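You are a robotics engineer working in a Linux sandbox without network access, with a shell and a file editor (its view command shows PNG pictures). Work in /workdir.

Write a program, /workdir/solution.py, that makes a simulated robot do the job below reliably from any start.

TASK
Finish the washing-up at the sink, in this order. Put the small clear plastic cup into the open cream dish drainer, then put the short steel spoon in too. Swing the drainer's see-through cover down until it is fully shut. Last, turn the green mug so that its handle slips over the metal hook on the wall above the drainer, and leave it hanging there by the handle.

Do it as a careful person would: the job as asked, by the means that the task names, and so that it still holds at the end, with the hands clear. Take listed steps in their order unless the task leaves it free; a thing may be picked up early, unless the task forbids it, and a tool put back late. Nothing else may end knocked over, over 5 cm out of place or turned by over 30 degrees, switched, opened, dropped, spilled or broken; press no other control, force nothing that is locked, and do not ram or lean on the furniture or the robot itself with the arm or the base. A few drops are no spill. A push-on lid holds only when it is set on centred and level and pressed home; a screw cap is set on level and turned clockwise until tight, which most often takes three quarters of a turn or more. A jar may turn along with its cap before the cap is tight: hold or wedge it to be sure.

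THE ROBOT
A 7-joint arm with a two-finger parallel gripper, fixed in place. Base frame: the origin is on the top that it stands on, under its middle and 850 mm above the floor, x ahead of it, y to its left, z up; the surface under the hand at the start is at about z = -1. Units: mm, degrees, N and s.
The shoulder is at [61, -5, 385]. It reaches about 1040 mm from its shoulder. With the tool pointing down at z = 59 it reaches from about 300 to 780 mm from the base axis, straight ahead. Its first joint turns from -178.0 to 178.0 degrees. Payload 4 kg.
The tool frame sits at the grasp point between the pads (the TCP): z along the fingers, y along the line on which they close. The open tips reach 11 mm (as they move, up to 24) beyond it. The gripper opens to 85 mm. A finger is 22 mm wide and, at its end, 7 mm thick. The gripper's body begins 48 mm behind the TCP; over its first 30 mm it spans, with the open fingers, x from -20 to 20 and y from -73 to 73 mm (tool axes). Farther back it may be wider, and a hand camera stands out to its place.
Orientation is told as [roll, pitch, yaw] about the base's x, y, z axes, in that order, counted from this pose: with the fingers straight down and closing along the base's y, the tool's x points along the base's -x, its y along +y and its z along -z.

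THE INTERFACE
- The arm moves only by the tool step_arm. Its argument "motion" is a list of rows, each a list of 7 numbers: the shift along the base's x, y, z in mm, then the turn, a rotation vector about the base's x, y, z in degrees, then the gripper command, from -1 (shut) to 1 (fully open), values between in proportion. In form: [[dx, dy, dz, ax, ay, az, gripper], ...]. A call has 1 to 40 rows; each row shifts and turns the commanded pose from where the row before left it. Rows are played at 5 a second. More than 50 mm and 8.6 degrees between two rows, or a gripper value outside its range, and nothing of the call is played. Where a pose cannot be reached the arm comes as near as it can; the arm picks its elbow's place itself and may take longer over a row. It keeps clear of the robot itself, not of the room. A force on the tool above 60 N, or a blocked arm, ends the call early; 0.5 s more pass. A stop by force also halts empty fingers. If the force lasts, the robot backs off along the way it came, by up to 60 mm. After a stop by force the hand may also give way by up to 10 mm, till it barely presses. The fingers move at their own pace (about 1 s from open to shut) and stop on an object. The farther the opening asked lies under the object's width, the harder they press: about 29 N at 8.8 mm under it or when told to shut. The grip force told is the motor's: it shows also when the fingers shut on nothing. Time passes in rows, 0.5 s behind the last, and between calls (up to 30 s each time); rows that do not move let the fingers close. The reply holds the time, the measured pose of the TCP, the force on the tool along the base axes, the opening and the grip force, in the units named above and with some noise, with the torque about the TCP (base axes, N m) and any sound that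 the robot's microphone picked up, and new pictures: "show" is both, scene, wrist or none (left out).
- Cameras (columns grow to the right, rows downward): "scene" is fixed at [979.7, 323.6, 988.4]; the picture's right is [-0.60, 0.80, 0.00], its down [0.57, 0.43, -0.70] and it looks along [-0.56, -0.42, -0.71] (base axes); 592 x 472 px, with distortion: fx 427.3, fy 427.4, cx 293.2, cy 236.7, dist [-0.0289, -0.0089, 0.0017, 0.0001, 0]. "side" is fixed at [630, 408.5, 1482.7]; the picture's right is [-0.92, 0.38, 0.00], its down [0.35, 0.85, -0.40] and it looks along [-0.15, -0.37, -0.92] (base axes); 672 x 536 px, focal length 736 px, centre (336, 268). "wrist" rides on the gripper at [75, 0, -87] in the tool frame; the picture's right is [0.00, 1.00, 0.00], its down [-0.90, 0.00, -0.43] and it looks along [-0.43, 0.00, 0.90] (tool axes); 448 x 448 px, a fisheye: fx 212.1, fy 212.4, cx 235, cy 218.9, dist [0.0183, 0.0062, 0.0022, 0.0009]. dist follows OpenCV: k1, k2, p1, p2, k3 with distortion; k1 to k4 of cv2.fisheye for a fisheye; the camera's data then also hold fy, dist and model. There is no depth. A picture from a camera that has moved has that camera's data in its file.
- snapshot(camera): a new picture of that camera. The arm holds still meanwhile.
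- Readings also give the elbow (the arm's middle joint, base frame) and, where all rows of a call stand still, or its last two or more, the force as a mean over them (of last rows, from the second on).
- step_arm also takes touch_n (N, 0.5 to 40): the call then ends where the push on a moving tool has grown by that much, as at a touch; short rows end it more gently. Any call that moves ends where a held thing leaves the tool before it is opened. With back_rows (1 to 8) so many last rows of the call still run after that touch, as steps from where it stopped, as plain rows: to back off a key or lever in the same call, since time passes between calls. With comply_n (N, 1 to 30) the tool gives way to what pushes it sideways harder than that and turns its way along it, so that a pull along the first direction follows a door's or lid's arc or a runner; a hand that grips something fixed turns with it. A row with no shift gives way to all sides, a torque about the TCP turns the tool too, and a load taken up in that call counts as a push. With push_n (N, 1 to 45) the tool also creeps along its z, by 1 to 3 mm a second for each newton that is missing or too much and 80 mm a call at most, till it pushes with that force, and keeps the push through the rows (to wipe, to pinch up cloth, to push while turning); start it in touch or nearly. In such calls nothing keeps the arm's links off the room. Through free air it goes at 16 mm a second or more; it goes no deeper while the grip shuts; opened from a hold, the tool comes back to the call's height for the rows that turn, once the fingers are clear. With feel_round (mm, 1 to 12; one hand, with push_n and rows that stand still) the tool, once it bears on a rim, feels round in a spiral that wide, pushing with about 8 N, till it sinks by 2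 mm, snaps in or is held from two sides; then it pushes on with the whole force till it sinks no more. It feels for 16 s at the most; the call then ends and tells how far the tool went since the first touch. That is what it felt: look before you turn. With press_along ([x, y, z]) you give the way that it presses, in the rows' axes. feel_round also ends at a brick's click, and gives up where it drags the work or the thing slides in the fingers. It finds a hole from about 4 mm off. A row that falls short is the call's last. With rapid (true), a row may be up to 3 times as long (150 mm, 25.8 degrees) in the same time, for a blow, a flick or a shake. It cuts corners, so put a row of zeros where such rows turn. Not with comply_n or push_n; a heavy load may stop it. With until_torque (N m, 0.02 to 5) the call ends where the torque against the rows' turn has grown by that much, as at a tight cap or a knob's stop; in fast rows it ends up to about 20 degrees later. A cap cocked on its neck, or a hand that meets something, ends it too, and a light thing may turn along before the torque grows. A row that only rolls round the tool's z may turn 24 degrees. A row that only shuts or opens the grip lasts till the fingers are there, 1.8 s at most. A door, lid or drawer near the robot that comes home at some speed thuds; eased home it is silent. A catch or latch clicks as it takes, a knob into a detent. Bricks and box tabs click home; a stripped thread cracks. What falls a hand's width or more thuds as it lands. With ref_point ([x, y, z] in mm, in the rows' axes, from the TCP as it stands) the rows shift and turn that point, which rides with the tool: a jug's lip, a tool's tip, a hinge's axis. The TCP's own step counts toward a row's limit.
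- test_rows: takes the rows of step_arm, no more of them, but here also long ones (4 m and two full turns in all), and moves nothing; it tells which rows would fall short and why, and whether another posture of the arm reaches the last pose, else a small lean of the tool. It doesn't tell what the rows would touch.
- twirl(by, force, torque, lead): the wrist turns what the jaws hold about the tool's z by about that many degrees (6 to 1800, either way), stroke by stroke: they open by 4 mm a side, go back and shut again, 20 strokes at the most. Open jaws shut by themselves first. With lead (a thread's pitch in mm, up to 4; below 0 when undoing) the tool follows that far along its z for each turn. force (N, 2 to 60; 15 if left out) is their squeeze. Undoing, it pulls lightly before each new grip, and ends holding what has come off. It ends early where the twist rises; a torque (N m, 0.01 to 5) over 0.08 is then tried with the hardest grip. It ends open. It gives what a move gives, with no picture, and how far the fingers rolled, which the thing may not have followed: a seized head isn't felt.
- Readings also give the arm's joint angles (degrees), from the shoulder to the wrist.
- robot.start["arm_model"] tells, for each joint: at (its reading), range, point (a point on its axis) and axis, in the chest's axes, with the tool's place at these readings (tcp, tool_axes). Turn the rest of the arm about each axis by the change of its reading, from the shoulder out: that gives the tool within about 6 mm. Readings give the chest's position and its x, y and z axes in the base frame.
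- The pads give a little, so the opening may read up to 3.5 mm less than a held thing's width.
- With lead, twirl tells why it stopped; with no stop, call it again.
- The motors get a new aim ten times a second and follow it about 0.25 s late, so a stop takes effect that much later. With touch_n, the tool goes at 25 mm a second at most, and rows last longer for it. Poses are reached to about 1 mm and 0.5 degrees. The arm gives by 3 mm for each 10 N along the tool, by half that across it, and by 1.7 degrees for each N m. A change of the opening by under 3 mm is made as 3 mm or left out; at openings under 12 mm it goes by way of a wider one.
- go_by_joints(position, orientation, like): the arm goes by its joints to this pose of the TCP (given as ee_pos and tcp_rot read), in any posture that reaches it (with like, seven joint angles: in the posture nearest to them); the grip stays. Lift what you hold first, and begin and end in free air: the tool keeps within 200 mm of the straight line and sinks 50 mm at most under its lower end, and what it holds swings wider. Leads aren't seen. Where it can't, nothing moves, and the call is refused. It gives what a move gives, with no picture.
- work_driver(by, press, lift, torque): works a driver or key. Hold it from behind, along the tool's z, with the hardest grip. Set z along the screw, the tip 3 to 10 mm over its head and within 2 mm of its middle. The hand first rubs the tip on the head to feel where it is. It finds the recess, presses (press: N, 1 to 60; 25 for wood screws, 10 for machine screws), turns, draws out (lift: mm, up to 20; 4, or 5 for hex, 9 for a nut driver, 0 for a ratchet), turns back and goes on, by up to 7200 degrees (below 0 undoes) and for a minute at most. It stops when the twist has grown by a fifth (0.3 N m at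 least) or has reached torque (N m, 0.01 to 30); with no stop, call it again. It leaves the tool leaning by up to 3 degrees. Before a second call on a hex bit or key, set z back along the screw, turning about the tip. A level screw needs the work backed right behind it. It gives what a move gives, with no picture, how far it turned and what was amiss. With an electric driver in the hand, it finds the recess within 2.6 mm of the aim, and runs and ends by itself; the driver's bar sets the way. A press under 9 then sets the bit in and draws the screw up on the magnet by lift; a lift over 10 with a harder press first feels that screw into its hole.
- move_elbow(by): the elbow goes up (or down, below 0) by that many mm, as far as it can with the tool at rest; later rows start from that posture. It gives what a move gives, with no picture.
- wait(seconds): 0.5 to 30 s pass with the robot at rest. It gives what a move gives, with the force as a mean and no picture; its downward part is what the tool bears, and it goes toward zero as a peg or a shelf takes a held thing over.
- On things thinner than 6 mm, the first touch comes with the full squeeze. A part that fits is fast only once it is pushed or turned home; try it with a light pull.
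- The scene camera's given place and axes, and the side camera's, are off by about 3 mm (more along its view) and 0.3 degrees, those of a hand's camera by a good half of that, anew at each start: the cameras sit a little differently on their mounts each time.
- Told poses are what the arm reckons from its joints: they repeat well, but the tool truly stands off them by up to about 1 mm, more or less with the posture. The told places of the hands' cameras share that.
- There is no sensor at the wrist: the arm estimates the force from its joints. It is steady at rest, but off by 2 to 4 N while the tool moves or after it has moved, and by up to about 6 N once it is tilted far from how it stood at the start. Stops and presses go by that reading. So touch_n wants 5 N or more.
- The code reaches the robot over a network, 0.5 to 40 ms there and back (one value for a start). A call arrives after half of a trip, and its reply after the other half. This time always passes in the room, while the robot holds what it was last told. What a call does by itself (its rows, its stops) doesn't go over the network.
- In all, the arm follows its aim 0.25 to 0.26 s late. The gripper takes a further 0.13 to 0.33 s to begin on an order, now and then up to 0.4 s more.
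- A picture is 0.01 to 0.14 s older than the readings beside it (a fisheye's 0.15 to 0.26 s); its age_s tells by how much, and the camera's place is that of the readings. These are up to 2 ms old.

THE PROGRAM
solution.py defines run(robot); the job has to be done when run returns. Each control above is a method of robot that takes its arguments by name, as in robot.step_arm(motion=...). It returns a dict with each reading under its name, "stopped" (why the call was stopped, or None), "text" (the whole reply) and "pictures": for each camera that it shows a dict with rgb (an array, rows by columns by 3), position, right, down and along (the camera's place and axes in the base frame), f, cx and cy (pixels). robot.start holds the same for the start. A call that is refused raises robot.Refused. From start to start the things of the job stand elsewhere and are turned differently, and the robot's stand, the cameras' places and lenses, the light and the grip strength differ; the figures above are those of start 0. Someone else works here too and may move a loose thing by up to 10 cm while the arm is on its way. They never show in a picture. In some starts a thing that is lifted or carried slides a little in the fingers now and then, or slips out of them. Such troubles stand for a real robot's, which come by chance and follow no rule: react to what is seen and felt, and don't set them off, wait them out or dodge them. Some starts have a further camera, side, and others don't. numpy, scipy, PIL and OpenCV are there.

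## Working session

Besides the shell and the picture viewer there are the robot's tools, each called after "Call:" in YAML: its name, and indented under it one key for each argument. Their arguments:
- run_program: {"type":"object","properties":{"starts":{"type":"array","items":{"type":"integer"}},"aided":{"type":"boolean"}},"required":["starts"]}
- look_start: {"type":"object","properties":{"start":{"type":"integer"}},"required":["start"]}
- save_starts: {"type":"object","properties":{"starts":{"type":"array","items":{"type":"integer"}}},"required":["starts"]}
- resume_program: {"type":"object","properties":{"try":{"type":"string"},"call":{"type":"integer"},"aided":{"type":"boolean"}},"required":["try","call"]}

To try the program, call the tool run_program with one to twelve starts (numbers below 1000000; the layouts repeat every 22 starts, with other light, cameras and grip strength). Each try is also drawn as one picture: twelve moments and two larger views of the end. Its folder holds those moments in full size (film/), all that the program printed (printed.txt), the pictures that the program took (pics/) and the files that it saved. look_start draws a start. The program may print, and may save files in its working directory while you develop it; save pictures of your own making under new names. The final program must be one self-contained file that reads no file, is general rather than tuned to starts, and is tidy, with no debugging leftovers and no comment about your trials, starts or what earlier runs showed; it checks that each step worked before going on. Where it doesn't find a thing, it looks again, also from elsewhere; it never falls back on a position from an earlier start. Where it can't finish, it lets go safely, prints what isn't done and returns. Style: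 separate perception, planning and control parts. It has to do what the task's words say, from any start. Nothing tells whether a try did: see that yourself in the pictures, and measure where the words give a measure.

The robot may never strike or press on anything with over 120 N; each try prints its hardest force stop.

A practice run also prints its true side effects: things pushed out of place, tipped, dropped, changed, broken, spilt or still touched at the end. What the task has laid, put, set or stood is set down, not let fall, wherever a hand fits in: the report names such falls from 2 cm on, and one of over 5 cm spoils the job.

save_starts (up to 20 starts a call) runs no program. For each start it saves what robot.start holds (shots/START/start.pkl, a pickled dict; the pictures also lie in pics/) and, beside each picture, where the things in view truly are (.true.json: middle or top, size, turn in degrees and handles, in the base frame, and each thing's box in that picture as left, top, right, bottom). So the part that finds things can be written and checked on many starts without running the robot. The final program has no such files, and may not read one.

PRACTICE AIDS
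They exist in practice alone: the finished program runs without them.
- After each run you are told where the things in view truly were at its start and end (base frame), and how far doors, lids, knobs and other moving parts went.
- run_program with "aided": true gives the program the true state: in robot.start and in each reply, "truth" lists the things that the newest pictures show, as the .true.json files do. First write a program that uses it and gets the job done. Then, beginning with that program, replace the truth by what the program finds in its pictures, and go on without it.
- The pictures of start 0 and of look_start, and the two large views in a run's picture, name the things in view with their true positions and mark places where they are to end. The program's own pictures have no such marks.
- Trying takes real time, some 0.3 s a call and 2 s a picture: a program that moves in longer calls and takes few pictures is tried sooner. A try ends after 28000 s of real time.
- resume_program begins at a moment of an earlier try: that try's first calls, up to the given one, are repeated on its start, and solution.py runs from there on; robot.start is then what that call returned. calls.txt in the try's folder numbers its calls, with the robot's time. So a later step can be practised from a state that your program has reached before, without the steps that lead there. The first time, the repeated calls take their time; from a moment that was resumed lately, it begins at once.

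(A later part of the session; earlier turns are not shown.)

Call:
run_program:
  starts: [0,7,8,9,10,11,12,13,14,15,16,17]
  aided: true

```text
start 0: the program ran to its end; ended at 248 s after 117 calls; force stops 0; side effects: none; picture: runs/017_start0/film.png
truly, at the start (base frame, mm): clear plastic cup middle [729.0, 51.0, 44.0], turned -93.0 degrees; dish drainer top [388.0, -88.0, 18.0], turned -90.0 degrees; short steel spoon middle [570.0, 143.0, 7.0], turned 0.0 degrees; drainer cover middle [478.0, -163.0, 421.0], turned to 112.0 degrees (shut 0.0, open 112.0); enamel mug middle [743.0, -105.0, 42.0], turned 95.0 degrees; drainer wall hook top [550.0, -318.0, 486.0], turned -180.0 degrees
truly, at the end (base frame, mm): clear plastic cup middle [366.0, -129.0, 58.0], turned -122.0 degrees; dish drainer top [389.0, -86.0, 18.0], turned -90.0 degrees; short steel spoon middle [390.0, -46.0, 21.0], turned -66.0 degrees; drainer cover middle [479.0, -37.0, 221.0], turned to -0.0 degrees (shut 0.0, open 112.0); enamel mug middle [544.0, -302.0, 443.0], turned -51.0 degrees; drainer wall hook top [550.0, -318.0, 486.0], turned -180.0 degrees
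truly, parts that move: drainer cover turns from 0 (shut) to 112 (open) degrees: 112 at the start, -0 to 112 on the way, -0 at the end; kitchen tap lever turns from 0 (shut) to 80 (open) degrees: 0 at the start, 0 to 0 on the way, 0 at the end
 t117 pic 7 put_in:spoon w26.9
     track_thing upright 0.56 [-86.4 124.8  18. ] yaw 24 (0.0s)
# 58 t124 pic 8 shut_cover.look_from w34.7
     drainer [ 476.5 -161.4    0. ] -0.7 moved [ 0.6 10.1  0. ] -0.6
     choose score 271 pen 9 q [ 32  -3  76  82 -33  89  36] grip [-10.5 240.2 133. ] [ 0.5 -0.9  0. ]  (0.6s)
# 64 t133 pic 9 shut_cover.swing_cover w34.7
     drainer [ 477.5 -165.3    0. ] -0.4 moved [ 1.1 -3.9  0. ] 0.3
     find_open_cover 111.50 0.74 (0.0s)
# 65 t136 step shut_cover.swing_cover D [-10.2  46.9 556.4] F [0.6, 0.7, 4.1] w 34.7 free
# 69 t150 step shut_cover.swing_cover D [-10.3 249.4 129.8] F [1.2, 2.7, 3.9] w 16.1 free
# 77 t160 pic 10 shut_cover.look_from w34.7
     drainer [ 479.2 -166.     0. ] -0.3 moved [ 1.7 -0.6  0. ] 0.1
     find_low_cover 0.20 0.37 (0.0s)
# 81 t168 pic 11 hang_mug.look_at_hook.look_from w34.7
     mug_hangs False (0.0s)
# 84 t176 pic 12 hang_mug.measure_hook.look_at_hook.look_from w34.7
     refine_hook [ 549.8 -343.2    0.9] -0.0 0.54 (0.1s)
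     find_hook [ 549.6 -341.3    1. ] -0.3 0.52 (0.1s)
     refine_hook [ 550.  -342.6    1.5] -0.0 0.54 (0.2s)
# 89 t188 pic 13 hang_mug.take.locate.look_from w34.7
     drainer [ 479.7 -166.     0. ] -0.4 moved [ 0.5 -0.1  0. ] -0.1
     find_thing mug upright 0.73 [265.5  47.8   3. ] yaw 94 (0.1s)
     choose_with_sequel score 259 pen 12 q [ -6  72  41  37 -49  78  80] grip [-27.1 -25.2  71.9] [ 0.1 -0.1 -1. ]  (1.5s)
# 94 t201 pic 14 hang_mug.take w34.7
     track_thing upright 0.73 [262.1  48.6   3. ] yaw 95 (0.0s)
# 96 t204 step hang_mug.take D [289.3  23.9  74.4] F [0.0, -0.5, 0.9] w 34.7 free
     choose score 272 pen 12 q [ 39  59 136  94 -76  94 -91] grip [-27.1 -25.2  71.9] [ 0.1 -0.1 -1. ] (25, 42) (0.2s)
# 104 t220 pic 15 hang_mug.present_mug w8.1
     find_mug_grip [-27.6 -24.3  69.4] -46.3 (0.2s)
     choose score 292 pen 12 q [ 41  58 134  94 -74  90 -94] grip [-27.6 -24.3  69.4] [ 0.1 -0.1 -1. ] (25, 42) (0.2s)
# 106 t224 step hang_mug.thread D [ 79.6 -48.1 535.2] F [-1.1, 1.7, 1.1] w 8.1 free
# 107 t227 step hang_mug.thread D [ 79.1 -48.5 497.5] F [-0.1, 0.1, 1.4] w 8.1 free
# 108 t228 step hang_mug.thread D [ 79.5 -45.7 497.6] F [0.0, -0.7, 1.3] w 8.1 touched
# 110 t234 step hang_mug D [ 13.3 -95.  439.8] F [3.3, 4.1, 4.9] w 8.1 free
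# 117 t248 pic 16 hang_mug.look_at_hook.look_from w28.3
     mug_hangs True (0.0s)
Done: cup and spoon are in the drainer, its cover is shut and the mug hangs on the hook.
end t 247.8 drainer [ 479.7 -166.     0. ] -0.4

start 7: the program ran to its end; ended at 236 s after 112 calls; force stops 0; side effects: none; picture: runs/017_start7/film.png
truly, at the start (base frame, mm): clear plastic cup middle [453.0, 490.0, 44.0], turned 60.0 degrees; dish drainer top [407.0, 141.0, 18.0], turned -45.0 degrees; short steel spoon middle [373.0, 434.0, 7.0], turned 45.0 degrees; drainer cover middle [524.0, 152.0, 421.0], turned to 112.0 degrees (shut 0.0, open 112.0); enamel mug middle [647.0, 406.0, 42.0], turned -119.0 degrees; drainer wall hook top [684.0, 93.0, 486.0], turned -135.0 degrees
truly, at the end (base frame, mm): clear plastic cup middle [413.0, 98.0, 58.0], turned 36.0 degrees; dish drainer top [403.0, 147.0, 18.0], turned -45.0 degrees; short steel spoon middle [374.0, 172.0, 21.0], turned -21.0 degrees; drainer cover middle [432.0, 245.0, 221.0], turned to -0.0 degrees (shut 0.0, open 112.0); enamel mug middle [671.0, 100.0, 443.0], turned -5.0 degrees; drainer wall hook top [684.0, 93.0, 486.0], turned -135.0 degrees
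truly, parts that move: drainer cover turns from 0 (shut) to 112 (open) degrees: 112 at the start, -0 to 112 on the way, -0 at the end; kitchen tap lever turns from 0 (shut) to 80 (open) degrees: 0 at the start, 0 to 0 on the way, 0 at the end
poon.set_down D [-86.5 122.4  41.6] F [-2.1, -0.1, 0.3] w 14.7 touched
# 46 t95 pic 5 put_in:spoon w26.9
     track_thing upright 0.59 [-88.5 124.9  18. ] yaw 25 (0.0s)
# 52 t108 pic 6 shut_cover.look_from w34.7
     drainer [532.8 149.1   0. ] 45.4 moved [9.5 1.1 0. ] 1.0
     choose score 268 pen 9 q [  2   9   9  71 -37  94  42] grip [-10.5 240.2 133. ] [ 0.5 -0.9  0. ]  (0.6s)
# 58 t123 pic 7 shut_cover.swing_cover w34.7
     drainer [522.1 153.4   0. ] 44.7 moved [-4.5 10.7  0. ] -0.7
     find_open_cover 112.50 0.69 (0.0s)
# 59 t126 step shut_cover.swing_cover D [-10.5  53.2 557. ] F [-1.2, -1.0, 2.7] w 34.7 free
# 63 t140 step shut_cover.swing_cover D [-10.  250.5 129.9] F [-0.5, 0.7, 2.2] w 16.3 free
# 71 t151 pic 8 shut_cover.look_from w34.7
     drainer [523.  152.8   0. ] 44.7 moved [ 0.2 -1.1  0. ] 0.0
     find_low_cover 0.20 0.33 (0.0s)
# 75 t158 pic 9 hang_mug.look_at_hook.look_from w34.7
     mug_hangs False (0.0s)
# 79 t166 pic 10 hang_mug.measure_hook.look_at_hook.look_from w34.7
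     refine_hook [708.4  71.8   0. ] 44.4 0.56 (0.1s)
     find_hook [698.   79.7   0.9] 44.7 0.45 (0.1s)
     refine_hook [706.3  73.9   0.5] 44.4 0.53 (0.2s)
# 84 t175 pic 11 hang_mug.take.locate.look_from w34.7
     find_thing mug upright 0.79 [282.4  97.1   3. ] yaw -165 (0.2s)
     choose_with_sequel score 264 pen 6 q [  23   73  -28   31 -160  -71 -141] grip [-8.2 36.1 71.9] [-0.2 -0.  -1. ]  (2.6s)
# 90 t194 pic 12 hang_mug.take w34.7
     track_thing upright 0.74 [281.   99.2   3. ] yaw -164 (0.0s)
# 92 t198 step hang_mug.take D [298.4  66.4  75.1] F [-2.2, -1.0, -0.6] w 34.7 free
     choose score 279 pen 5 q [ -47   29  -91   87 -141  -41  -95] grip [-8.2 36.1 71.9] [-0.2 -0.  -1. ] (22, 35) (0.2s)
# 100 t210 pic 13 hang_mug.present_mug w4.8
     find_mug_grip [-5.8 35.4 72.6] -161.9 (0.2s)
     choose score 299 pen 5 q [ -47   29  -91   86 -142  -42  -91] grip [-5.8 35.4 72.6] [-0.2 -0.1 -1. ] (22, 35) (0.2s)
# 102 t214 step hang_mug.thread D [100.2 -91.  581. ] F [-0.7, 0.0, -3.2] w 4.8 free
# 103 t217 step hang_mug.thread D [100.7 -90.7 542.5] F [-0.1, 0.0, -2.0] w 4.8 free
# 104 t219 step hang_mug.thread D [100.4 -79.1 542.8] F [0.8, -2.3, -2.9] w 4.8 touched
# 106 t226 step hang_mug D [ 60.2 -81.2 469.7] F [-0.5, 0.8, -0.5] w 4.8 free
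# 112 t236 pic 14 hang_mug.look_at_hook.look_from w28.1
     mug_hangs True (0.0s)
Done: cup and spoon are in the drainer, its cover is shut and the mug hangs on the hook.
end t 235.7 drainer [523.  152.8   0. ] 44.7

start 8: the program ran to its end; ended at 313 s after 159 calls; force stops 0; side effects: none; picture: runs/017_start8/film.png
truly, at the start (base frame, mm): clear plastic cup middle [370.0, 489.0, 44.0], turned 99.0 degrees; dish drainer top [337.0, 141.0, 18.0], turned -45.0 degrees; short steel spoon middle [302.0, 434.0, 7.0], turned 45.0 degrees; drainer cover middle [453.0, 152.0, 421.0], turned to 112.0 degrees (shut 0.0, open 112.0); enamel mug middle [608.0, 378.0, 42.0], turned -21.0 degrees; drainer wall hook top [614.0, 93.0, 486.0], turned -135.0 degrees; covered dish drainer middle [436.0, 170.0, 140.0], turned -45.0 degrees
truly, at the end (base frame, mm): clear plastic cup middle [347.0, 96.0, 58.0], turned 102.0 degrees; dish drainer top [334.0, 144.0, 18.0], turned -45.0 degrees; short steel spoon middle [305.0, 170.0, 21.0], turned -45.0 degrees; drainer cover middle [362.0, 242.0, 221.0], turned to -0.0 degrees (shut 0.0, open 112.0); enamel mug middle [600.0, 101.0, 443.0], turned -5.0 degrees; drainer wall hook top [614.0, 93.0, 486.0], turned -135.0 degrees
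truly, parts that move: drainer cover turns from 0 (shut) to 112 (open) degrees: 112 at the start, -0 to 112 on the way, -0 at the end; kitchen tap lever turns from 0 (shut) to 80 (open) degrees: 0 at the start, 0 to 0 on the way, 0 at the end
t198 pic 14 hang_mug.measure_hook.look_at_hook.look_from w20.0
     refine_hook [632.   72.7   0.5] 45.3 0.49 (0.1s)
     find_hook [629.3  75.2   0.4] 45.5 0.46 (0.1s)
     refine_hook [633.   72.3   1.8] 45.3 0.46 (0.2s)
# 106 t211 pic 15 hang_mug.take.locate.look_from w20.0
     find_thing mug upright 0.78 [263.8  60.6   3. ] yaw -58 (0.1s)
     choose_with_sequel score 289 pen 6 q [  38   65  -12   47 -158  -67  -79] grip [ 8.2 36.1 71.9] [ 0.2 -0.  -1. ]  (2.1s)
# 111 t224 pic 16 hang_mug.take w34.0
     track_thing upright 0.67 [259.6  66.3   3. ] yaw -62 (0.0s)
# 113 t227 step hang_mug.take D [295.1  76.3  74.6] F [-1.1, 2.4, -0.9] w 34.0 free
# 115 t230 step hang_mug.lift D [294.8  76.  135.5] F [-0.7, 2.0, -0.8] w 0.0 ['stopped in row 5: the held thing left the tool; the commanded pose is now the me']
Mishap: the mug slipped out of the fingers
# 122 t241 pic 17 hang_mug.look_at_hook.look_from w20.0
     mug_hangs False (0.0s)
# 126 t248 pic 18 hang_mug.measure_hook.look_at_hook.look_from w20.0
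     refine_hook [631.9  72.9   0.2] 45.3 0.49 (0.1s)
     find_hook [629.3  75.3   0.3] 45.5 0.45 (0.1s)
     refine_hook [632.8  72.4   0.7] 45.3 0.44 (0.2s)
# 131 t260 pic 19 hang_mug.take.locate.look_from w20.0
     find_thing mug upright 0.79 [262.5  61.9   3. ] yaw -52 (0.2s)
     choose_with_sequel score 280 pen 15 q [  45   66   -8   48 -150  -67   84] grip [16.1 33.4 71.5] [ 0.3 -0.2 -0.9]  (2.3s)
# 135 t268 pic 20 hang_mug.take w34.0
     track_thing upright 0.67 [264.1  64.3   3. ] yaw -52 (0.1s)
# 137 t271 step hang_mug.take D [300.8  72.4  74.3] F [0.3, 3.8, -1.1] w 34.0 free
     choose score 275 pen 5 q [ -33   26 -100   89 -111  -77    5] grip [16.1 33.4 71.5] [ 0.3 -0.2 -0.9] (22, 35) (0.2s)
# 145 t283 pic 21 hang_mug.present_mug w3.2
     find_mug_grip [ 9.6 31.5 72.6] -23.5 (0.2s)
     choose score 291 pen 5 q [ -41   26 -106   93 -112  -70   12] grip [ 9.6 31.5 72.6] [ 0.2 -0.1 -1. ] (22, 35) (0.2s)
# 149 t289 step hang_mug.thread D [ 81.9 -97.2 577. ] F [-0.8, 3.5, -3.5] w 3.2 free
# 150 t291 step hang_mug.thread D [ 81.1 -97.3 539.7] F [0.5, 4.2, -3.3] w 3.2 free
# 151 t292 step hang_mug.thread D [ 81.7 -94.8 540.4] F [0.8, 5.5, -1.0] w 3.2 touched
# 153 t298 step hang_mug D [ 52.9 -85.8 482.7] F [0.9, 8.6, 1.8] w 3.2 free
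# 159 t313 pic 22 hang_mug.look_at_hook.look_from w28.0
     mug_hangs True (0.0s)
Done: cup and spoon are in the drainer, its cover is shut and the mug hangs on the hook.
end t 313.3 drainer [460.  152.6   0. ] 45.5

start 9: the program ran to its end; ended at 288 s after 129 calls; force stops 0; side effects: none; picture: runs/017_start9/film.png
truly, at the start (base frame, mm): clear plastic cup middle [373.0, 516.0, 44.0], turned 123.0 degrees; dish drainer top [337.0, 141.0, 18.0], turned -45.0 degrees; short steel spoon middle [302.0, 434.0, 7.0], turned 45.0 degrees; drainer cover middle [453.0, 152.0, 421.0], turned to 112.0 degrees (shut 0.0, open 112.0); enamel mug middle [580.0, 397.0, 42.0], turned -35.0 degrees; drainer wall hook top [614.0, 93.0, 486.0], turned -135.0 degrees; covered dish drainer middle [436.0, 170.0, 140.0], turned -45.0 degrees
truly, at the end (base frame, mm): clear plastic cup middle [342.0, 83.0, 49.0], turned 76.0 degrees; dish drainer top [335.0, 144.0, 18.0], turned -45.0 degrees; short steel spoon middle [318.0, 180.0, 21.0], turned -10.0 degrees; drainer cover middle [364.0, 242.0, 221.0], turned to -0.0 degrees (shut 0.0, open 112.0); enamel mug middle [600.0, 100.0, 443.0], turned -4.0 degrees; drainer wall hook top [614.0, 93.0, 486.0], turned -135.0 degrees
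truly, parts that move: drainer cover turns from 0 (shut) to 112 (open) degrees: 112 at the start, -0 to 112 on the way, -0 at the end; kitchen tap lever turns from 0 (shut) to 80 (open) degrees: 0 at the start, 0 to 0 on the way, 0 at the end
ep put_in:spoon.set_down D [-67.1 123.2  46.7] F [0.6, 0.6, -0.7] w 14.8 touched
# 65 t158 pic 10 put_in:spoon w27.2
     track_thing upright 0.60 [-76.7 118.1  18. ] yaw 35 (0.0s)
# 70 t164 pic 11 shut_cover.look_from w35.2
     drainer [455.7 149.1   0. ] 44.9 moved [-0.5  0.3  0. ] 0.0
     choose score 246 pen 9 q [ 26  -2  32  83 -35  93  41] grip [-10.5 240.2 133. ] [ 0.5 -0.9  0. ]  (0.6s)
# 75 t177 pic 12 shut_cover.swing_cover w35.2
     drainer [455.2 149.    0. ] 44.7 moved [-0.5  0.2  0. ] -0.2
     find_open_cover 111.50 0.79 (0.0s)
# 76 t180 step shut_cover.swing_cover D [-10.1  51.1 556.4] F [-0.5, 1.3, 2.8] w 35.2 free
# 80 t194 step shut_cover.swing_cover D [-10.2 250.9 132.3] F [-1.3, 2.9, 1.5] w 17.2 touched
# 88 t204 pic 13 shut_cover.look_from w34.8
     drainer [455.  149.6   0. ] 44.6 moved [0.3 0.6 0. ] -0.1
     find_low_cover 1.00 0.33 (0.0s)
# 92 t212 pic 14 hang_mug.look_at_hook.look_from w34.8
     mug_hangs False (0.0s)
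# 96 t219 pic 15 hang_mug.measure_hook.look_at_hook.look_from w34.8
     refine_hook [633.5  72.8   1.7] 44.7 0.58 (0.1s)
     find_hook [629.7  76.1   1.5] 44.6 0.53 (0.1s)
     refine_hook [631.2  74.8   0.9] 44.7 0.56 (0.2s)
# 101 t231 pic 16 hang_mug.take.locate.look_from w34.8
     find_thing mug upright 0.89 [259.1 104.3   3. ] yaw -79 (0.2s)
     choose_with_sequel score 295 pen 0 q [  33   68  -24   41 -157  -74   97] grip [ 0. 37. 72.] [ 0.  0. -1.]  (2.0s)
# 105 t239 pic 17 hang_mug.take w34.8
     track_thing upright 0.70 [259.3 105.7   3. ] yaw -81 (0.0s)
# 107 t242 step hang_mug.take D [296.1 111.1  75.2] F [0.5, 2.0, 0.6] w 34.8 free
     choose score 268 pen 12 q [ -58   12  -96   91 -149  -45   64] grip [ 0. 37. 72.] [ 0.  0. -1.] (25, 42) (0.2s)
# 115 t254 pic 18 hang_mug.present_mug w7.5
     find_mug_grip [ 0.6 37.5 69.7] 1.3 (0.2s)
     choose score 282 pen 12 q [ -52   15  -93   89 -146  -49   64] grip [ 0.6 37.5 69.7] [-0. -0. -1.] (25, 42) (0.2s)
# 118 t259 step hang_mug.thread D [107.3 -92.7 580.7] F [-0.2, 3.0, -2.2] w 7.5 free
# 119 t262 step hang_mug.thread D [107.3 -91.7 542.9] F [-0.1, 2.5, -2.3] w 7.5 free
# 120 t263 step hang_mug.thread D [106.9 -86.1 542.1] F [1.1, 1.0, -0.6] w 7.5 touched
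# 122 t269 step hang_mug D [ 65.4 -75.6 481.1] F [-0.2, 3.6, -0.3] w 7.2 free
# 129 t288 pic 19 hang_mug.look_at_hook.look_from w27.6
     mug_hangs True (0.0s)
Done: cup and spoon are in the drainer, its cover is shut and the mug hangs on the hook.
end t 288.4 drainer [455.  149.6   0. ] 44.6

start 10: the program ran to its end; ended at 227 s after 109 calls; force stops 0; side effects: none; picture: runs/017_start10/film.png
truly, at the start (base frame, mm): clear plastic cup middle [384.0, 490.0, 44.0], turned -133.0 degrees; dish drainer top [337.0, 141.0, 18.0], turned -45.0 degrees; short steel spoon middle [302.0, 434.0, 7.0], turned 45.0 degrees; drainer cover middle [453.0, 152.0, 421.0], turned to 112.0 degrees (shut 0.0, open 112.0); enamel mug middle [589.0, 380.0, 42.0], turned -56.0 degrees; drainer wall hook top [614.0, 93.0, 486.0], turned -135.0 degrees; covered dish drainer middle [436.0, 170.0, 140.0], turned -45.0 degrees
truly, at the end (base frame, mm): clear plastic cup middle [344.0, 98.0, 58.0], turned -130.0 degrees; dish drainer top [334.0, 144.0, 18.0], turned -45.0 degrees; short steel spoon middle [306.0, 173.0, 21.0], turned -46.0 degrees; drainer cover middle [363.0, 243.0, 221.0], turned to -0.0 degrees (shut 0.0, open 112.0); enamel mug middle [599.0, 101.0, 443.0], turned -3.0 degrees; drainer wall hook top [614.0, 93.0, 486.0], turned -135.0 degrees
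truly, parts that move: drainer cover turns from 0 (shut) to 112 (open) degrees: 112 at the start, -0 to 112 on the way, -0 at the end; kitchen tap lever turns from 0 (shut) to 80 (open) degrees: 0 at the start, 0 to 0 on the way, 0 at the end
poon.set_down D [-78.5 122.1  43.8] F [-0.2, 0.8, 0.8] w 15.1 touched
# 46 t99 pic 6 put_in:spoon w27.3
     track_thing upright 0.57 [-87.8 119.1  18. ] yaw -1 (0.0s)
# 51 t106 pic 7 shut_cover.look_from w35.1
     drainer [459.8 150.2   0. ] 45.8 moved [7.7 1.5 0. ] 1.3
     choose score 247 pen 4 q [  5  12   2  61 -27 108  32] grip [ -5.4 242.3 133. ] [ 0.3 -1.   0. ]  (0.6s)
# 57 t121 pic 8 shut_cover.swing_cover w35.1
     drainer [456.3 152.1   0. ] 45.0 moved [-1.   3.8  0. ] -0.8
     find_open_cover 111.50 0.66 (0.0s)
# 58 t125 step shut_cover.swing_cover D [ -5.2  49.6 557.1] F [-0.3, 1.4, 1.6] w 35.1 free
# 62 t138 step shut_cover.swing_cover D [ -4.5 251.7 129.4] F [0.7, -1.8, 4.1] w 16.5 free
# 70 t150 pic 9 shut_cover.look_from w34.8
     drainer [457.3 151.1   0. ] 45.1 moved [-0.  -1.4  0. ] 0.1
     find_low_cover -1.00 0.45 (0.0s)
# 74 t157 pic 10 hang_mug.look_at_hook.look_from w34.8
     mug_hangs False (0.0s)
# 78 t163 pic 11 hang_mug.measure_hook.look_at_hook.look_from w34.8
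     refine_hook [632.2  71.7   0.5] 44.5 0.53 (0.2s)
     find_hook [628.4  74.9   0.3] 45.1 0.47 (0.1s)
     refine_hook [632.9  71.    1.1] 44.5 0.53 (0.3s)
# 83 t175 pic 12 hang_mug.take.locate.look_from w34.8
     find_thing mug upright 0.84 [258.3  79.1   3. ] yaw -100 (0.2s)
     choose_with_sequel score 294 pen 0 q [  31   68  -24   41 -157  -74  -72] grip [-18.5  32.   72. ] [ 0.  0. -1.]  (2.3s)
# 88 t188 pic 13 hang_mug.take w34.8
     track_thing upright 0.65 [255.7  83.3   3. ] yaw -100 (0.0s)
# 90 t191 step hang_mug.take D [290.7  96.   74.5] F [-0.3, 0.4, 1.8] w 34.8 free
     choose score 270 pen 12 q [ -52   18 -100   92 -134  -51  -99] grip [-18.5  32.   72. ] [ 0.  0. -1.] (25, 42) (0.2s)
# 98 t202 pic 14 hang_mug.present_mug w4.1
     find_mug_grip [-20.6  33.3  71.6] -151.0 (0.1s)
     choose score 290 pen 12 q [ -49   17  -98   91 -135  -52 -100] grip [-20.6  33.3  71.6] [ 0. -0. -1.] (25, 42) (0.2s)
# 100 t206 step hang_mug.thread D [107.8 -75.5 578.3] F [-2.0, -1.1, 3.3] w 4.1 free
# 101 t209 step hang_mug.thread D [107.9 -75.4 540.7] F [-0.2, 0.2, 2.2] w 4.1 free
# 102 t211 step hang_mug.thread D [107.  -65.9 540.9] F [0.0, -1.2, 1.6] w 4.1 touched
# 104 t217 step hang_mug D [ 50.3 -66.9 465.7] F [-0.7, -1.1, 1.7] w 3.2 free
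# 109 t227 pic 15 hang_mug.look_at_hook.look_from w28.1
     mug_hangs True (0.0s)
Done: cup and spoon are in the drainer, its cover is shut and the mug hangs on the hook.
end t 227.0 drainer [457.3 151.1   0. ] 45.1

start 11: the program ran to its end; ended at 255 s after 122 calls; force stops 0; side effects: none; picture: runs/017_start11/film.png
truly, at the start (base frame, mm): clear plastic cup middle [387.0, 609.0, 44.0], turned 46.0 degrees; dish drainer top [337.0, 212.0, 18.0], turned -45.0 degrees; short steel spoon middle [302.0, 504.0, 7.0], turned 45.0 degrees; drainer cover middle [453.0, 223.0, 421.0], turned to 112.0 degrees (shut 0.0, open 112.0); enamel mug middle [558.0, 499.0, 42.0], turned 126.0 degrees; drainer wall hook top [614.0, 164.0, 486.0], turned -135.0 degrees
truly, at the end (base frame, mm): clear plastic cup middle [344.0, 171.0, 58.0], turned 17.0 degrees; dish drainer top [334.0, 214.0, 18.0], turned -45.0 degrees; short steel spoon middle [304.0, 244.0, 21.0], turned -20.0 degrees; drainer cover middle [363.0, 313.0, 221.0], turned to -0.0 degrees (shut 0.0, open 112.0); enamel mug middle [600.0, 172.0, 443.0], turned -7.0 degrees; drainer wall hook top [614.0, 164.0, 486.0], turned -135.0 degrees
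truly, parts that move: drainer cover turns from 0 (shut) to 112 (open) degrees: 112 at the start, -0 to 112 on the way, -0 at the end; kitchen tap lever turns from 0 (shut) to 80 (open) degrees: 0 at the start, 0 to 0 on the way, 0 at the end
t_in:spoon.set_down D [-85.9 122.8  41.6] F [0.0, 0.5, 1.6] w 14.7 touched
# 56 t113 pic 7 put_in:spoon w26.9
     track_thing upright 0.50 [-88.6 124.   18. ] yaw 25 (0.0s)
# 62 t123 pic 8 shut_cover.look_from w34.9
     drainer [454.2 220.7   0. ] 44.9 moved [2.5 3.  0. ] 0.1
     choose score 238 pen 9 q [ 13  -1   7  82 -34  86  31] grip [-10.5 240.2 133. ] [ 0.5 -0.9  0. ]  (0.6s)
# 67 t132 pic 9 shut_cover.swing_cover w34.9
     drainer [454.7 220.5   0. ] 44.7 moved [ 0.2 -0.5  0. ] -0.2
     find_open_cover 111.50 0.61 (0.0s)
# 68 t135 step shut_cover.swing_cover D [ -9.6  48.7 555.8] F [0.4, 0.4, 1.1] w 34.9 free
# 72 t149 step shut_cover.swing_cover D [-10.9 251.1 129.6] F [0.1, -2.3, 0.8] w 16.0 free
# 80 t159 pic 10 shut_cover.look_from w34.9
     drainer [455.3 221.3   0. ] 44.7 moved [1.  0.2 0. ] 0.0
     find_low_cover 0.60 0.45 (0.0s)
# 84 t167 pic 11 hang_mug.look_at_hook.look_from w34.9
     mug_hangs False (0.0s)
# 88 t174 pic 12 hang_mug.measure_hook.look_at_hook.look_from w34.9
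     refine_hook [629.7 145.4   0.6] 44.8 0.57 (0.1s)
     find_hook [628.4 146.5   0.6] 44.7 0.56 (0.1s)
     refine_hook [631.3 143.9   1.2] 44.8 0.55 (0.2s)
# 92 t187 pic 13 hang_mug.take.locate.look_from w34.9
     find_thing mug upright 0.75 [265.9 107.8   3. ] yaw 79 (0.2s)
     choose_with_sequel score 260 pen 3 q [  37   75  -22   23 -158  -83 -162] grip [-32.  -18.5  72. ] [ 0.  0. -1.]  (2.3s)
# 97 t205 pic 14 hang_mug.take w34.9
     track_thing upright 0.66 [267.2 112.6   3. ] yaw 83 (0.0s)
# 99 t208 step hang_mug.take D [281.7  78.8  74.7] F [0.7, 0.0, 1.5] w 34.9 free
     choose score 254 pen 12 q [ 121   -6   74  100 -142  -42  -15] grip [-32.  -18.5  72. ] [ 0.  0. -1.] (25, 42) (0.2s)
# 108 t225 pic 15 hang_mug.present_mug w6.3
     find_mug_grip [-31.2 -19.1  67.6] -56.8 (0.2s)
     choose score 274 pen 12 q [ 127   -6   79  101 -140  -42  -14] grip [-31.2 -19.1  67.6] [ 0.  0. -1.] (25, 42) (0.2s)
# 112 t230 step hang_mug.thread D [ 85.7 -50.3 537.4] F [-1.5, -0.7, -0.9] w 6.3 free
# 113 t233 step hang_mug.thread D [ 84.9 -49.9 499.6] F [-1.1, -1.8, -0.1] w 6.3 free
# 114 t235 step hang_mug.thread D [ 84.6 -45.7 499.2] F [0.3, -1.7, -0.5] w 6.3 touched
# 116 t240 step hang_mug D [ 16.7 -92.3 438.7] F [1.4, 0.4, -0.7] w 6.3 free
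# 122 t255 pic 16 hang_mug.look_at_hook.look_from w27.9
     mug_hangs True (0.0s)
Done: cup and spoon are in the drainer, its cover is shut and the mug hangs on the hook.
end t 254.8 drainer [455.3 221.3   0. ] 44.7

start 12: the program ran to its end; ended at 214 s after 108 calls; force stops 0; side effects: none; picture: runs/017_start12/film.png
truly, at the start (base frame, mm): clear plastic cup middle [510.0, 494.0, 44.0], turned 120.0 degrees; dish drainer top [372.0, 106.0, 18.0], turned -45.0 degrees; short steel spoon middle [337.0, 398.0, 7.0], turned 45.0 degrees; drainer cover middle [488.0, 117.0, 421.0], turned to 112.0 degrees (shut 0.0, open 112.0); enamel mug middle [633.0, 329.0, 42.0], turned -45.0 degrees; drainer wall hook top [649.0, 58.0, 486.0], turned -135.0 degrees; covered dish drainer middle [471.0, 134.0, 140.0], turned -45.0 degrees
truly, at the end (base frame, mm): clear plastic cup middle [381.0, 62.0, 58.0], turned 63.0 degrees; dish drainer top [370.0, 108.0, 18.0], turned -45.0 degrees; short steel spoon middle [338.0, 134.0, 21.0], turned -19.0 degrees; drainer cover middle [398.0, 207.0, 221.0], turned to -0.0 degrees (shut 0.0, open 112.0); enamel mug middle [637.0, 66.0, 443.0], turned -8.0 degrees; drainer wall hook top [649.0, 58.0, 486.0], turned -135.0 degrees
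truly, parts that move: drainer cover turns from 0 (shut) to 112 (open) degrees: 112 at the start, -0 to 112 on the way, -0 at the end; kitchen tap lever turns from 0 (shut) to 80 (open) degrees: 0 at the start, 0 to 0 on the way, 0 at the end
touched
# 43 t88 pic 5 put_in:spoon w26.8
     track_thing upright 0.55 [-88.4 124.3  18. ] yaw 26 (0.0s)
# 49 t98 pic 6 shut_cover.look_from w34.8
     drainer [492.9 110.1   0. ] 44.5 moved [ 3.  -0.9  0. ] -0.7
     choose score 266 pen 9 q [ 23   5  41  77 -40  99  49] grip [-10.5 240.2 133. ] [ 0.5 -0.9  0. ]  (0.6s)
# 54 t108 pic 7 shut_cover.swing_cover w34.8
     drainer [492.5 118.4   0. ] 45.3 moved [5.5 6.3 0. ] 0.8
     find_open_cover 112.50 0.59 (0.0s)
# 55 t111 step shut_cover.swing_cover D [-10.7  49.7 555.8] F [2.0, 1.1, 3.1] w 34.8 free
# 59 t125 step shut_cover.swing_cover D [-10.6 250.6 137.8] F [-0.4, 1.9, 4.3] w 16.0 touched
# 61 t127 step shut_cover.swing_cover D [-10.6 253.3 129.4] F [-0.9, 0.4, 5.1] w 16.4 free
# 69 t137 pic 8 shut_cover.look_from w34.8
     drainer [491.4 116.8   0. ] 45.1 moved [-1.9 -0.4  0. ] -0.2
     find_low_cover -0.60 0.35 (0.0s)
# 73 t145 pic 9 hang_mug.look_at_hook.look_from w34.8
     mug_hangs False (0.0s)
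# 77 t151 pic 10 hang_mug.measure_hook.look_at_hook.look_from w34.8
     refine_hook [666.8  38.3  -0.3] 45.2 0.52 (0.1s)
     find_hook [663.2  41.3  -0.4] 45.1 0.48 (0.1s)
     refine_hook [668.6  37.    1. ] 45.2 0.51 (0.2s)
# 82 t163 pic 11 hang_mug.take.locate.look_from w34.8
     find_thing mug upright 0.80 [250.4  59.9   3. ] yaw -89 (0.2s)
     choose_with_sequel score 287 pen 0 q [  24   71  -30   36 -151  -77  -86] grip [ 0. 37. 72.] [ 0.  0. -1.]  (2.2s)
# 87 t176 pic 12 hang_mug.take w34.8
     track_thing upright 0.72 [250.1  65.3   3. ] yaw -85 (0.0s)
# 89 t179 step hang_mug.take D [286.6  68.8  74.5] F [0.5, 2.0, 0.8] w 34.8 free
     choose score 276 pen 5 q [ -61   30 -109   98 -121  -45 -129] grip [ 0. 37. 72.] [ 0.  0. -1.] (22, 35) (0.2s)
# 96 t190 pic 13 hang_mug.present_mug w6.4
     find_mug_grip [ 0.  35.8 71.4] -174.6 (0.2s)
     choose score 298 pen 5 q [ -60   29 -108   98 -121  -45 -124] grip [ 0.  35.8 71.4] [ 0. -0. -1.] (22, 35) (0.2s)
# 98 t194 step hang_mug.thread D [ 92.4 -91.9 581.3] F [1.1, 0.7, 3.6] w 6.4 free
# 99 t197 step hang_mug.thread D [ 93.5 -90.7 543.7] F [1.3, 3.4, 5.3] w 6.4 free
# 100 t198 step hang_mug.thread D [ 92.3 -89.2 544. ] F [2.1, -0.7, 3.6] w 6.4 touched
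# 102 t204 step hang_mug D [ 58.5 -76.8 475.8] F [0.5, 5.7, 7.2] w 6.4 free
# 108 t214 pic 14 hang_mug.look_at_hook.look_from w28.0
     mug_hangs True (0.0s)
Done: cup and spoon are in the drainer, its cover is shut and the mug hangs on the hook.
end t 214.0 drainer [491.4 116.8   0. ] 45.1

start 13: the program ran to its end; ended at 209 s after 101 calls; force stops 0; side effects: none; picture: runs/017_start13/film.png
truly, at the start (base frame, mm): clear plastic cup middle [354.0, 534.0, 44.0], turned -54.0 degrees; dish drainer top [301.0, 177.0, 18.0], turned -45.0 degrees; short steel spoon middle [266.0, 469.0, 7.0], turned 45.0 degrees; drainer cover middle [418.0, 188.0, 421.0], turned to 112.0 degrees (shut 0.0, open 112.0); enamel mug middle [543.0, 431.0, 42.0], turned -56.0 degrees; drainer wall hook top [578.0, 129.0, 486.0], turned -135.0 degrees; covered dish drainer middle [400.0, 205.0, 140.0], turned -45.0 degrees
truly, at the end (base frame, mm): clear plastic cup middle [311.0, 132.0, 58.0], turned -80.0 degrees; dish drainer top [302.0, 177.0, 18.0], turned -45.0 degrees; short steel spoon middle [272.0, 205.0, 21.0], turned -45.0 degrees; drainer cover middle [331.0, 275.0, 221.0], turned to -0.0 degrees (shut 0.0, open 112.0); enamel mug middle [565.0, 136.0, 443.0], turned -5.0 degrees; drainer wall hook top [578.0, 129.0, 486.0], turned -135.0 degrees
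truly, parts that move: drainer cover turns from 0 (shut) to 112 (open) degrees: 112 at the start, -0 to 112 on the way, -0 at the end; kitchen tap lever turns from 0 (shut) to 80 (open) degrees: 0 at the start, 0 to 0 on the way, 0 at the end
ep put_in:spoon.set_down D [-78.1 122.1  43.8] F [0.8, -1.0, 0.0] w 14.9 touched
# 40 t88 pic 5 put_in:spoon w26.7
     track_thing upright 0.62 [-85.7 122.7  18. ] yaw -0 (0.0s)
# 45 t95 pic 6 shut_cover.look_from w34.8
     drainer [420.6 180.8   0. ] 44.7 moved [-0.1 -1.1  0. ] -0.4
     choose score 230 pen 9 q [ 26  -7  22  87 -32  88  33] grip [-10.5 240.2 133. ] [ 0.5 -0.9  0. ]  (0.6s)
# 50 t104 pic 7 shut_cover.swing_cover w34.8
     drainer [421.4 182.8   0. ] 44.5 moved [1.9 0.8 0. ] -0.2
     find_open_cover 111.00 0.49 (0.0s)
# 51 t108 step shut_cover.swing_cover D [-10.4  50.3 556. ] F [0.8, -1.2, -0.2] w 34.8 free
# 55 t122 step shut_cover.swing_cover D [-11.  250.  130.3] F [-0.3, 1.8, -1.2] w 15.9 free
# 63 t132 pic 8 shut_cover.look_from w34.8
     drainer [422.1 183.3   0. ] 44.5 moved [ 0.9 -0.1  0. ] -0.1
     find_low_cover -0.60 0.47 (0.0s)
# 67 t141 pic 9 hang_mug.look_at_hook.look_from w34.8
     mug_hangs False (0.0s)
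# 71 t148 pic 10 hang_mug.measure_hook.look_at_hook.look_from w34.8
     refine_hook [600.  108.1   2.9] 45.1 0.52 (0.1s)
     find_hook [597.4 110.2   2.7] 44.5 0.50 (0.1s)
     refine_hook [600.7 107.2   2.6] 45.1 0.50 (0.2s)
# 75 t156 pic 11 hang_mug.take.locate.look_from w34.8
     find_thing mug upright 0.81 [261.3 103.5   3. ] yaw -99 (0.2s)
     choose_with_sequel score 293 pen 0 q [  37   68  -21   41 -160  -74  -91] grip [-9.6 35.7 72. ] [ 0.  0. -1.]  (2.3s)
# 80 t169 pic 12 hang_mug.take w34.8
     track_thing upright 0.72 [259.5 109.    3. ] yaw -94 (0.0s)
# 82 t172 step hang_mug.take D [295.7 115.8  74.5] F [1.2, -2.1, -0.3] w 34.8 free
     choose score 267 pen 12 q [ -59   10 -104   93 -145  -47 -110] grip [-9.6 35.7 72. ] [ 0.  0. -1.] (25, 42) (0.2s)
# 90 t184 pic 13 hang_mug.present_mug w2.7
     find_mug_grip [-10.4  35.3  72.8] -162.7 (0.1s)
     choose score 290 pen 12 q [ -55   11 -102   92 -144  -50 -108] grip [-10.4  35.3  72.8] [-0. -0. -1.] (25, 42) (0.2s)
# 92 t188 step hang_mug.thread D [109.  -82.9 582.9] F [1.0, -0.2, -1.8] w 2.7 free
# 93 t191 step hang_mug.thread D [108.4 -82.4 544.9] F [0.3, 1.3, -1.5] w 2.7 free
# 94 t193 step hang_mug.thread D [108.6 -72.3 545.6] F [1.3, 0.3, -0.9] w 2.7 touched
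# 96 t200 step hang_mug D [ 59.4 -69.1 476.5] F [0.7, 5.1, 1.0] w 3.2 free
# 101 t209 pic 14 hang_mug.look_at_hook.look_from w28.1
     mug_hangs True (0.0s)
Done: cup and spoon are in the drainer, its cover is shut and the mug hangs on the hook.
end t 208.8 drainer [422.1 183.3   0. ] 44.5

start 14: the program ran to its end; ended at 230 s after 114 calls; force stops 0; side effects: none; picture: runs/017_start14/film.png
truly, at the start (base frame, mm): clear plastic cup middle [380.0, 540.0, 44.0], turned -8.0 degrees; dish drainer top [301.0, 177.0, 18.0], turned -45.0 degrees; short steel spoon middle [266.0, 469.0, 7.0], turned 45.0 degrees; drainer cover middle [418.0, 188.0, 421.0], turned to 112.0 degrees (shut 0.0, open 112.0); enamel mug middle [562.0, 399.0, 42.0], turned -45.0 degrees; drainer wall hook top [578.0, 129.0, 486.0], turned -135.0 degrees
truly, at the end (base frame, mm): clear plastic cup middle [317.0, 126.0, 58.0], turned -7.0 degrees; dish drainer top [302.0, 175.0, 18.0], turned -45.0 degrees; short steel spoon middle [285.0, 211.0, 21.0], turned -10.0 degrees; drainer cover middle [330.0, 273.0, 221.0], turned to -0.0 degrees (shut 0.0, open 112.0); enamel mug middle [565.0, 136.0, 443.0], turned -4.0 degrees; drainer wall hook top [578.0, 129.0, 486.0], turned -135.0 degrees
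truly, parts that move: drainer cover turns from 0 (shut) to 112 (open) degrees: 112 at the start, -0 to 112 on the way, -0 at the end; kitchen tap lever turns from 0 (shut) to 80 (open) degrees: 0 at the start, 0 to 0 on the way, 0 at the end
6 t94 pic 6 put_in:spoon w27.3
     track_thing upright 0.52 [-75.3 117.8  18. ] yaw 35 (0.0s)
# 51 t101 pic 7 shut_cover.look_from w35.3
     drainer [425.6 183.6   0. ] 45.3 moved [ 4.6 -2.8  0. ] 0.1
     choose score 229 pen 9 q [ 21  -6  19  86 -33  89  35] grip [-10.5 240.2 133. ] [ 0.5 -0.9  0. ]  (0.7s)
# 56 t113 pic 8 shut_cover.swing_cover w35.3
     drainer [425.3 184.    0. ] 45.1 moved [0.2 0.5 0. ] -0.1
     find_open_cover 111.50 0.59 (0.0s)
# 57 t116 step shut_cover.swing_cover D [-10.5  50.8 555.4] F [0.6, -0.4, 0.5] w 35.3 free
# 61 t130 step shut_cover.swing_cover D [-10.1 250.8 136.5] F [2.7, 1.1, 0.9] w 16.8 touched
# 63 t132 step shut_cover.swing_cover D [-10.9 253.5 130.3] F [4.3, -0.2, 2.7] w 16.4 free
# 71 t143 pic 9 shut_cover.look_from w34.6
     drainer [423.7 182.1   0. ] 45.2 moved [-2.5 -0.3  0. ] 0.0
     find_low_cover 1.20 0.31 (0.0s)
# 76 t152 pic 10 hang_mug.look_at_hook.look_from w34.6
     mug_hangs False (0.0s)
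# 80 t159 pic 11 hang_mug.measure_hook.look_at_hook.look_from w34.6
     refine_hook [599.4 112.5  -0.1] 45.2 0.44 (0.1s)
     find_hook [600.5 111.6  -0.1] 45.2 0.44 (0.1s)
     refine_hook [601.3 110.3  -0.7] 45.2 0.45 (0.3s)
# 85 t171 pic 12 hang_mug.take.locate.look_from w34.6
     find_thing mug upright 0.82 [251.3  68.7   3. ] yaw -89 (0.2s)
     choose_with_sequel score 297 pen 0 q [  32   67  -27   45 -154  -72   99] grip [-9.6 35.7 72. ] [ 0.  0. -1.]  (2.2s)
# 90 t180 pic 13 hang_mug.take w34.6
     track_thing upright 0.60 [253.7  68.    3. ] yaw -92 (0.0s)
# 92 t184 step hang_mug.take D [289.7  76.2  74.4] F [-0.1, 0.7, 3.0] w 34.6 free
     choose score 268 pen 12 q [ -58    9 -102   93 -146  -46   70] grip [-9.6 35.7 72. ] [ 0.  0. -1.] (25, 42) (0.2s)
# 100 t195 pic 14 hang_mug.present_mug w5.6
     find_mug_grip [-6.4 36.8 73. ] 13.0 (0.1s)
     choose score 285 pen 12 q [ -58   12 -103   93 -146  -47   71] grip [-6.4 36.8 73. ] [-0. -0. -1.] (25, 42) (0.2s)
# 103 t200 step hang_mug.thread D [108.2 -84.5 580.8] F [1.8, 1.0, -1.4] w 5.6 free
# 104 t202 step hang_mug.thread D [107.9 -84.2 542. ] F [0.1, 1.0, -0.4] w 5.6 free
# 105 t204 step hang_mug.thread D [107.6 -77.2 542.5] F [2.0, 1.0, 0.3] w 5.6 touched
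# 107 t210 step hang_mug D [ 61.7 -69.2 476. ] F [2.3, 4.1, 1.7] w 5.6 free
# 114 t230 pic 15 hang_mug.look_at_hook.look_from w28.0
     mug_hangs True (0.0s)
Done: cup and spoon are in the drainer, its cover is shut and the mug hangs on the hook.
end t 229.7 drainer [423.7 182.1   0. ] 45.2

start 15: the program ran to its end; ended at 386 s after 201 calls; force stops 0; side effects: none; picture: runs/017_start15/film.png
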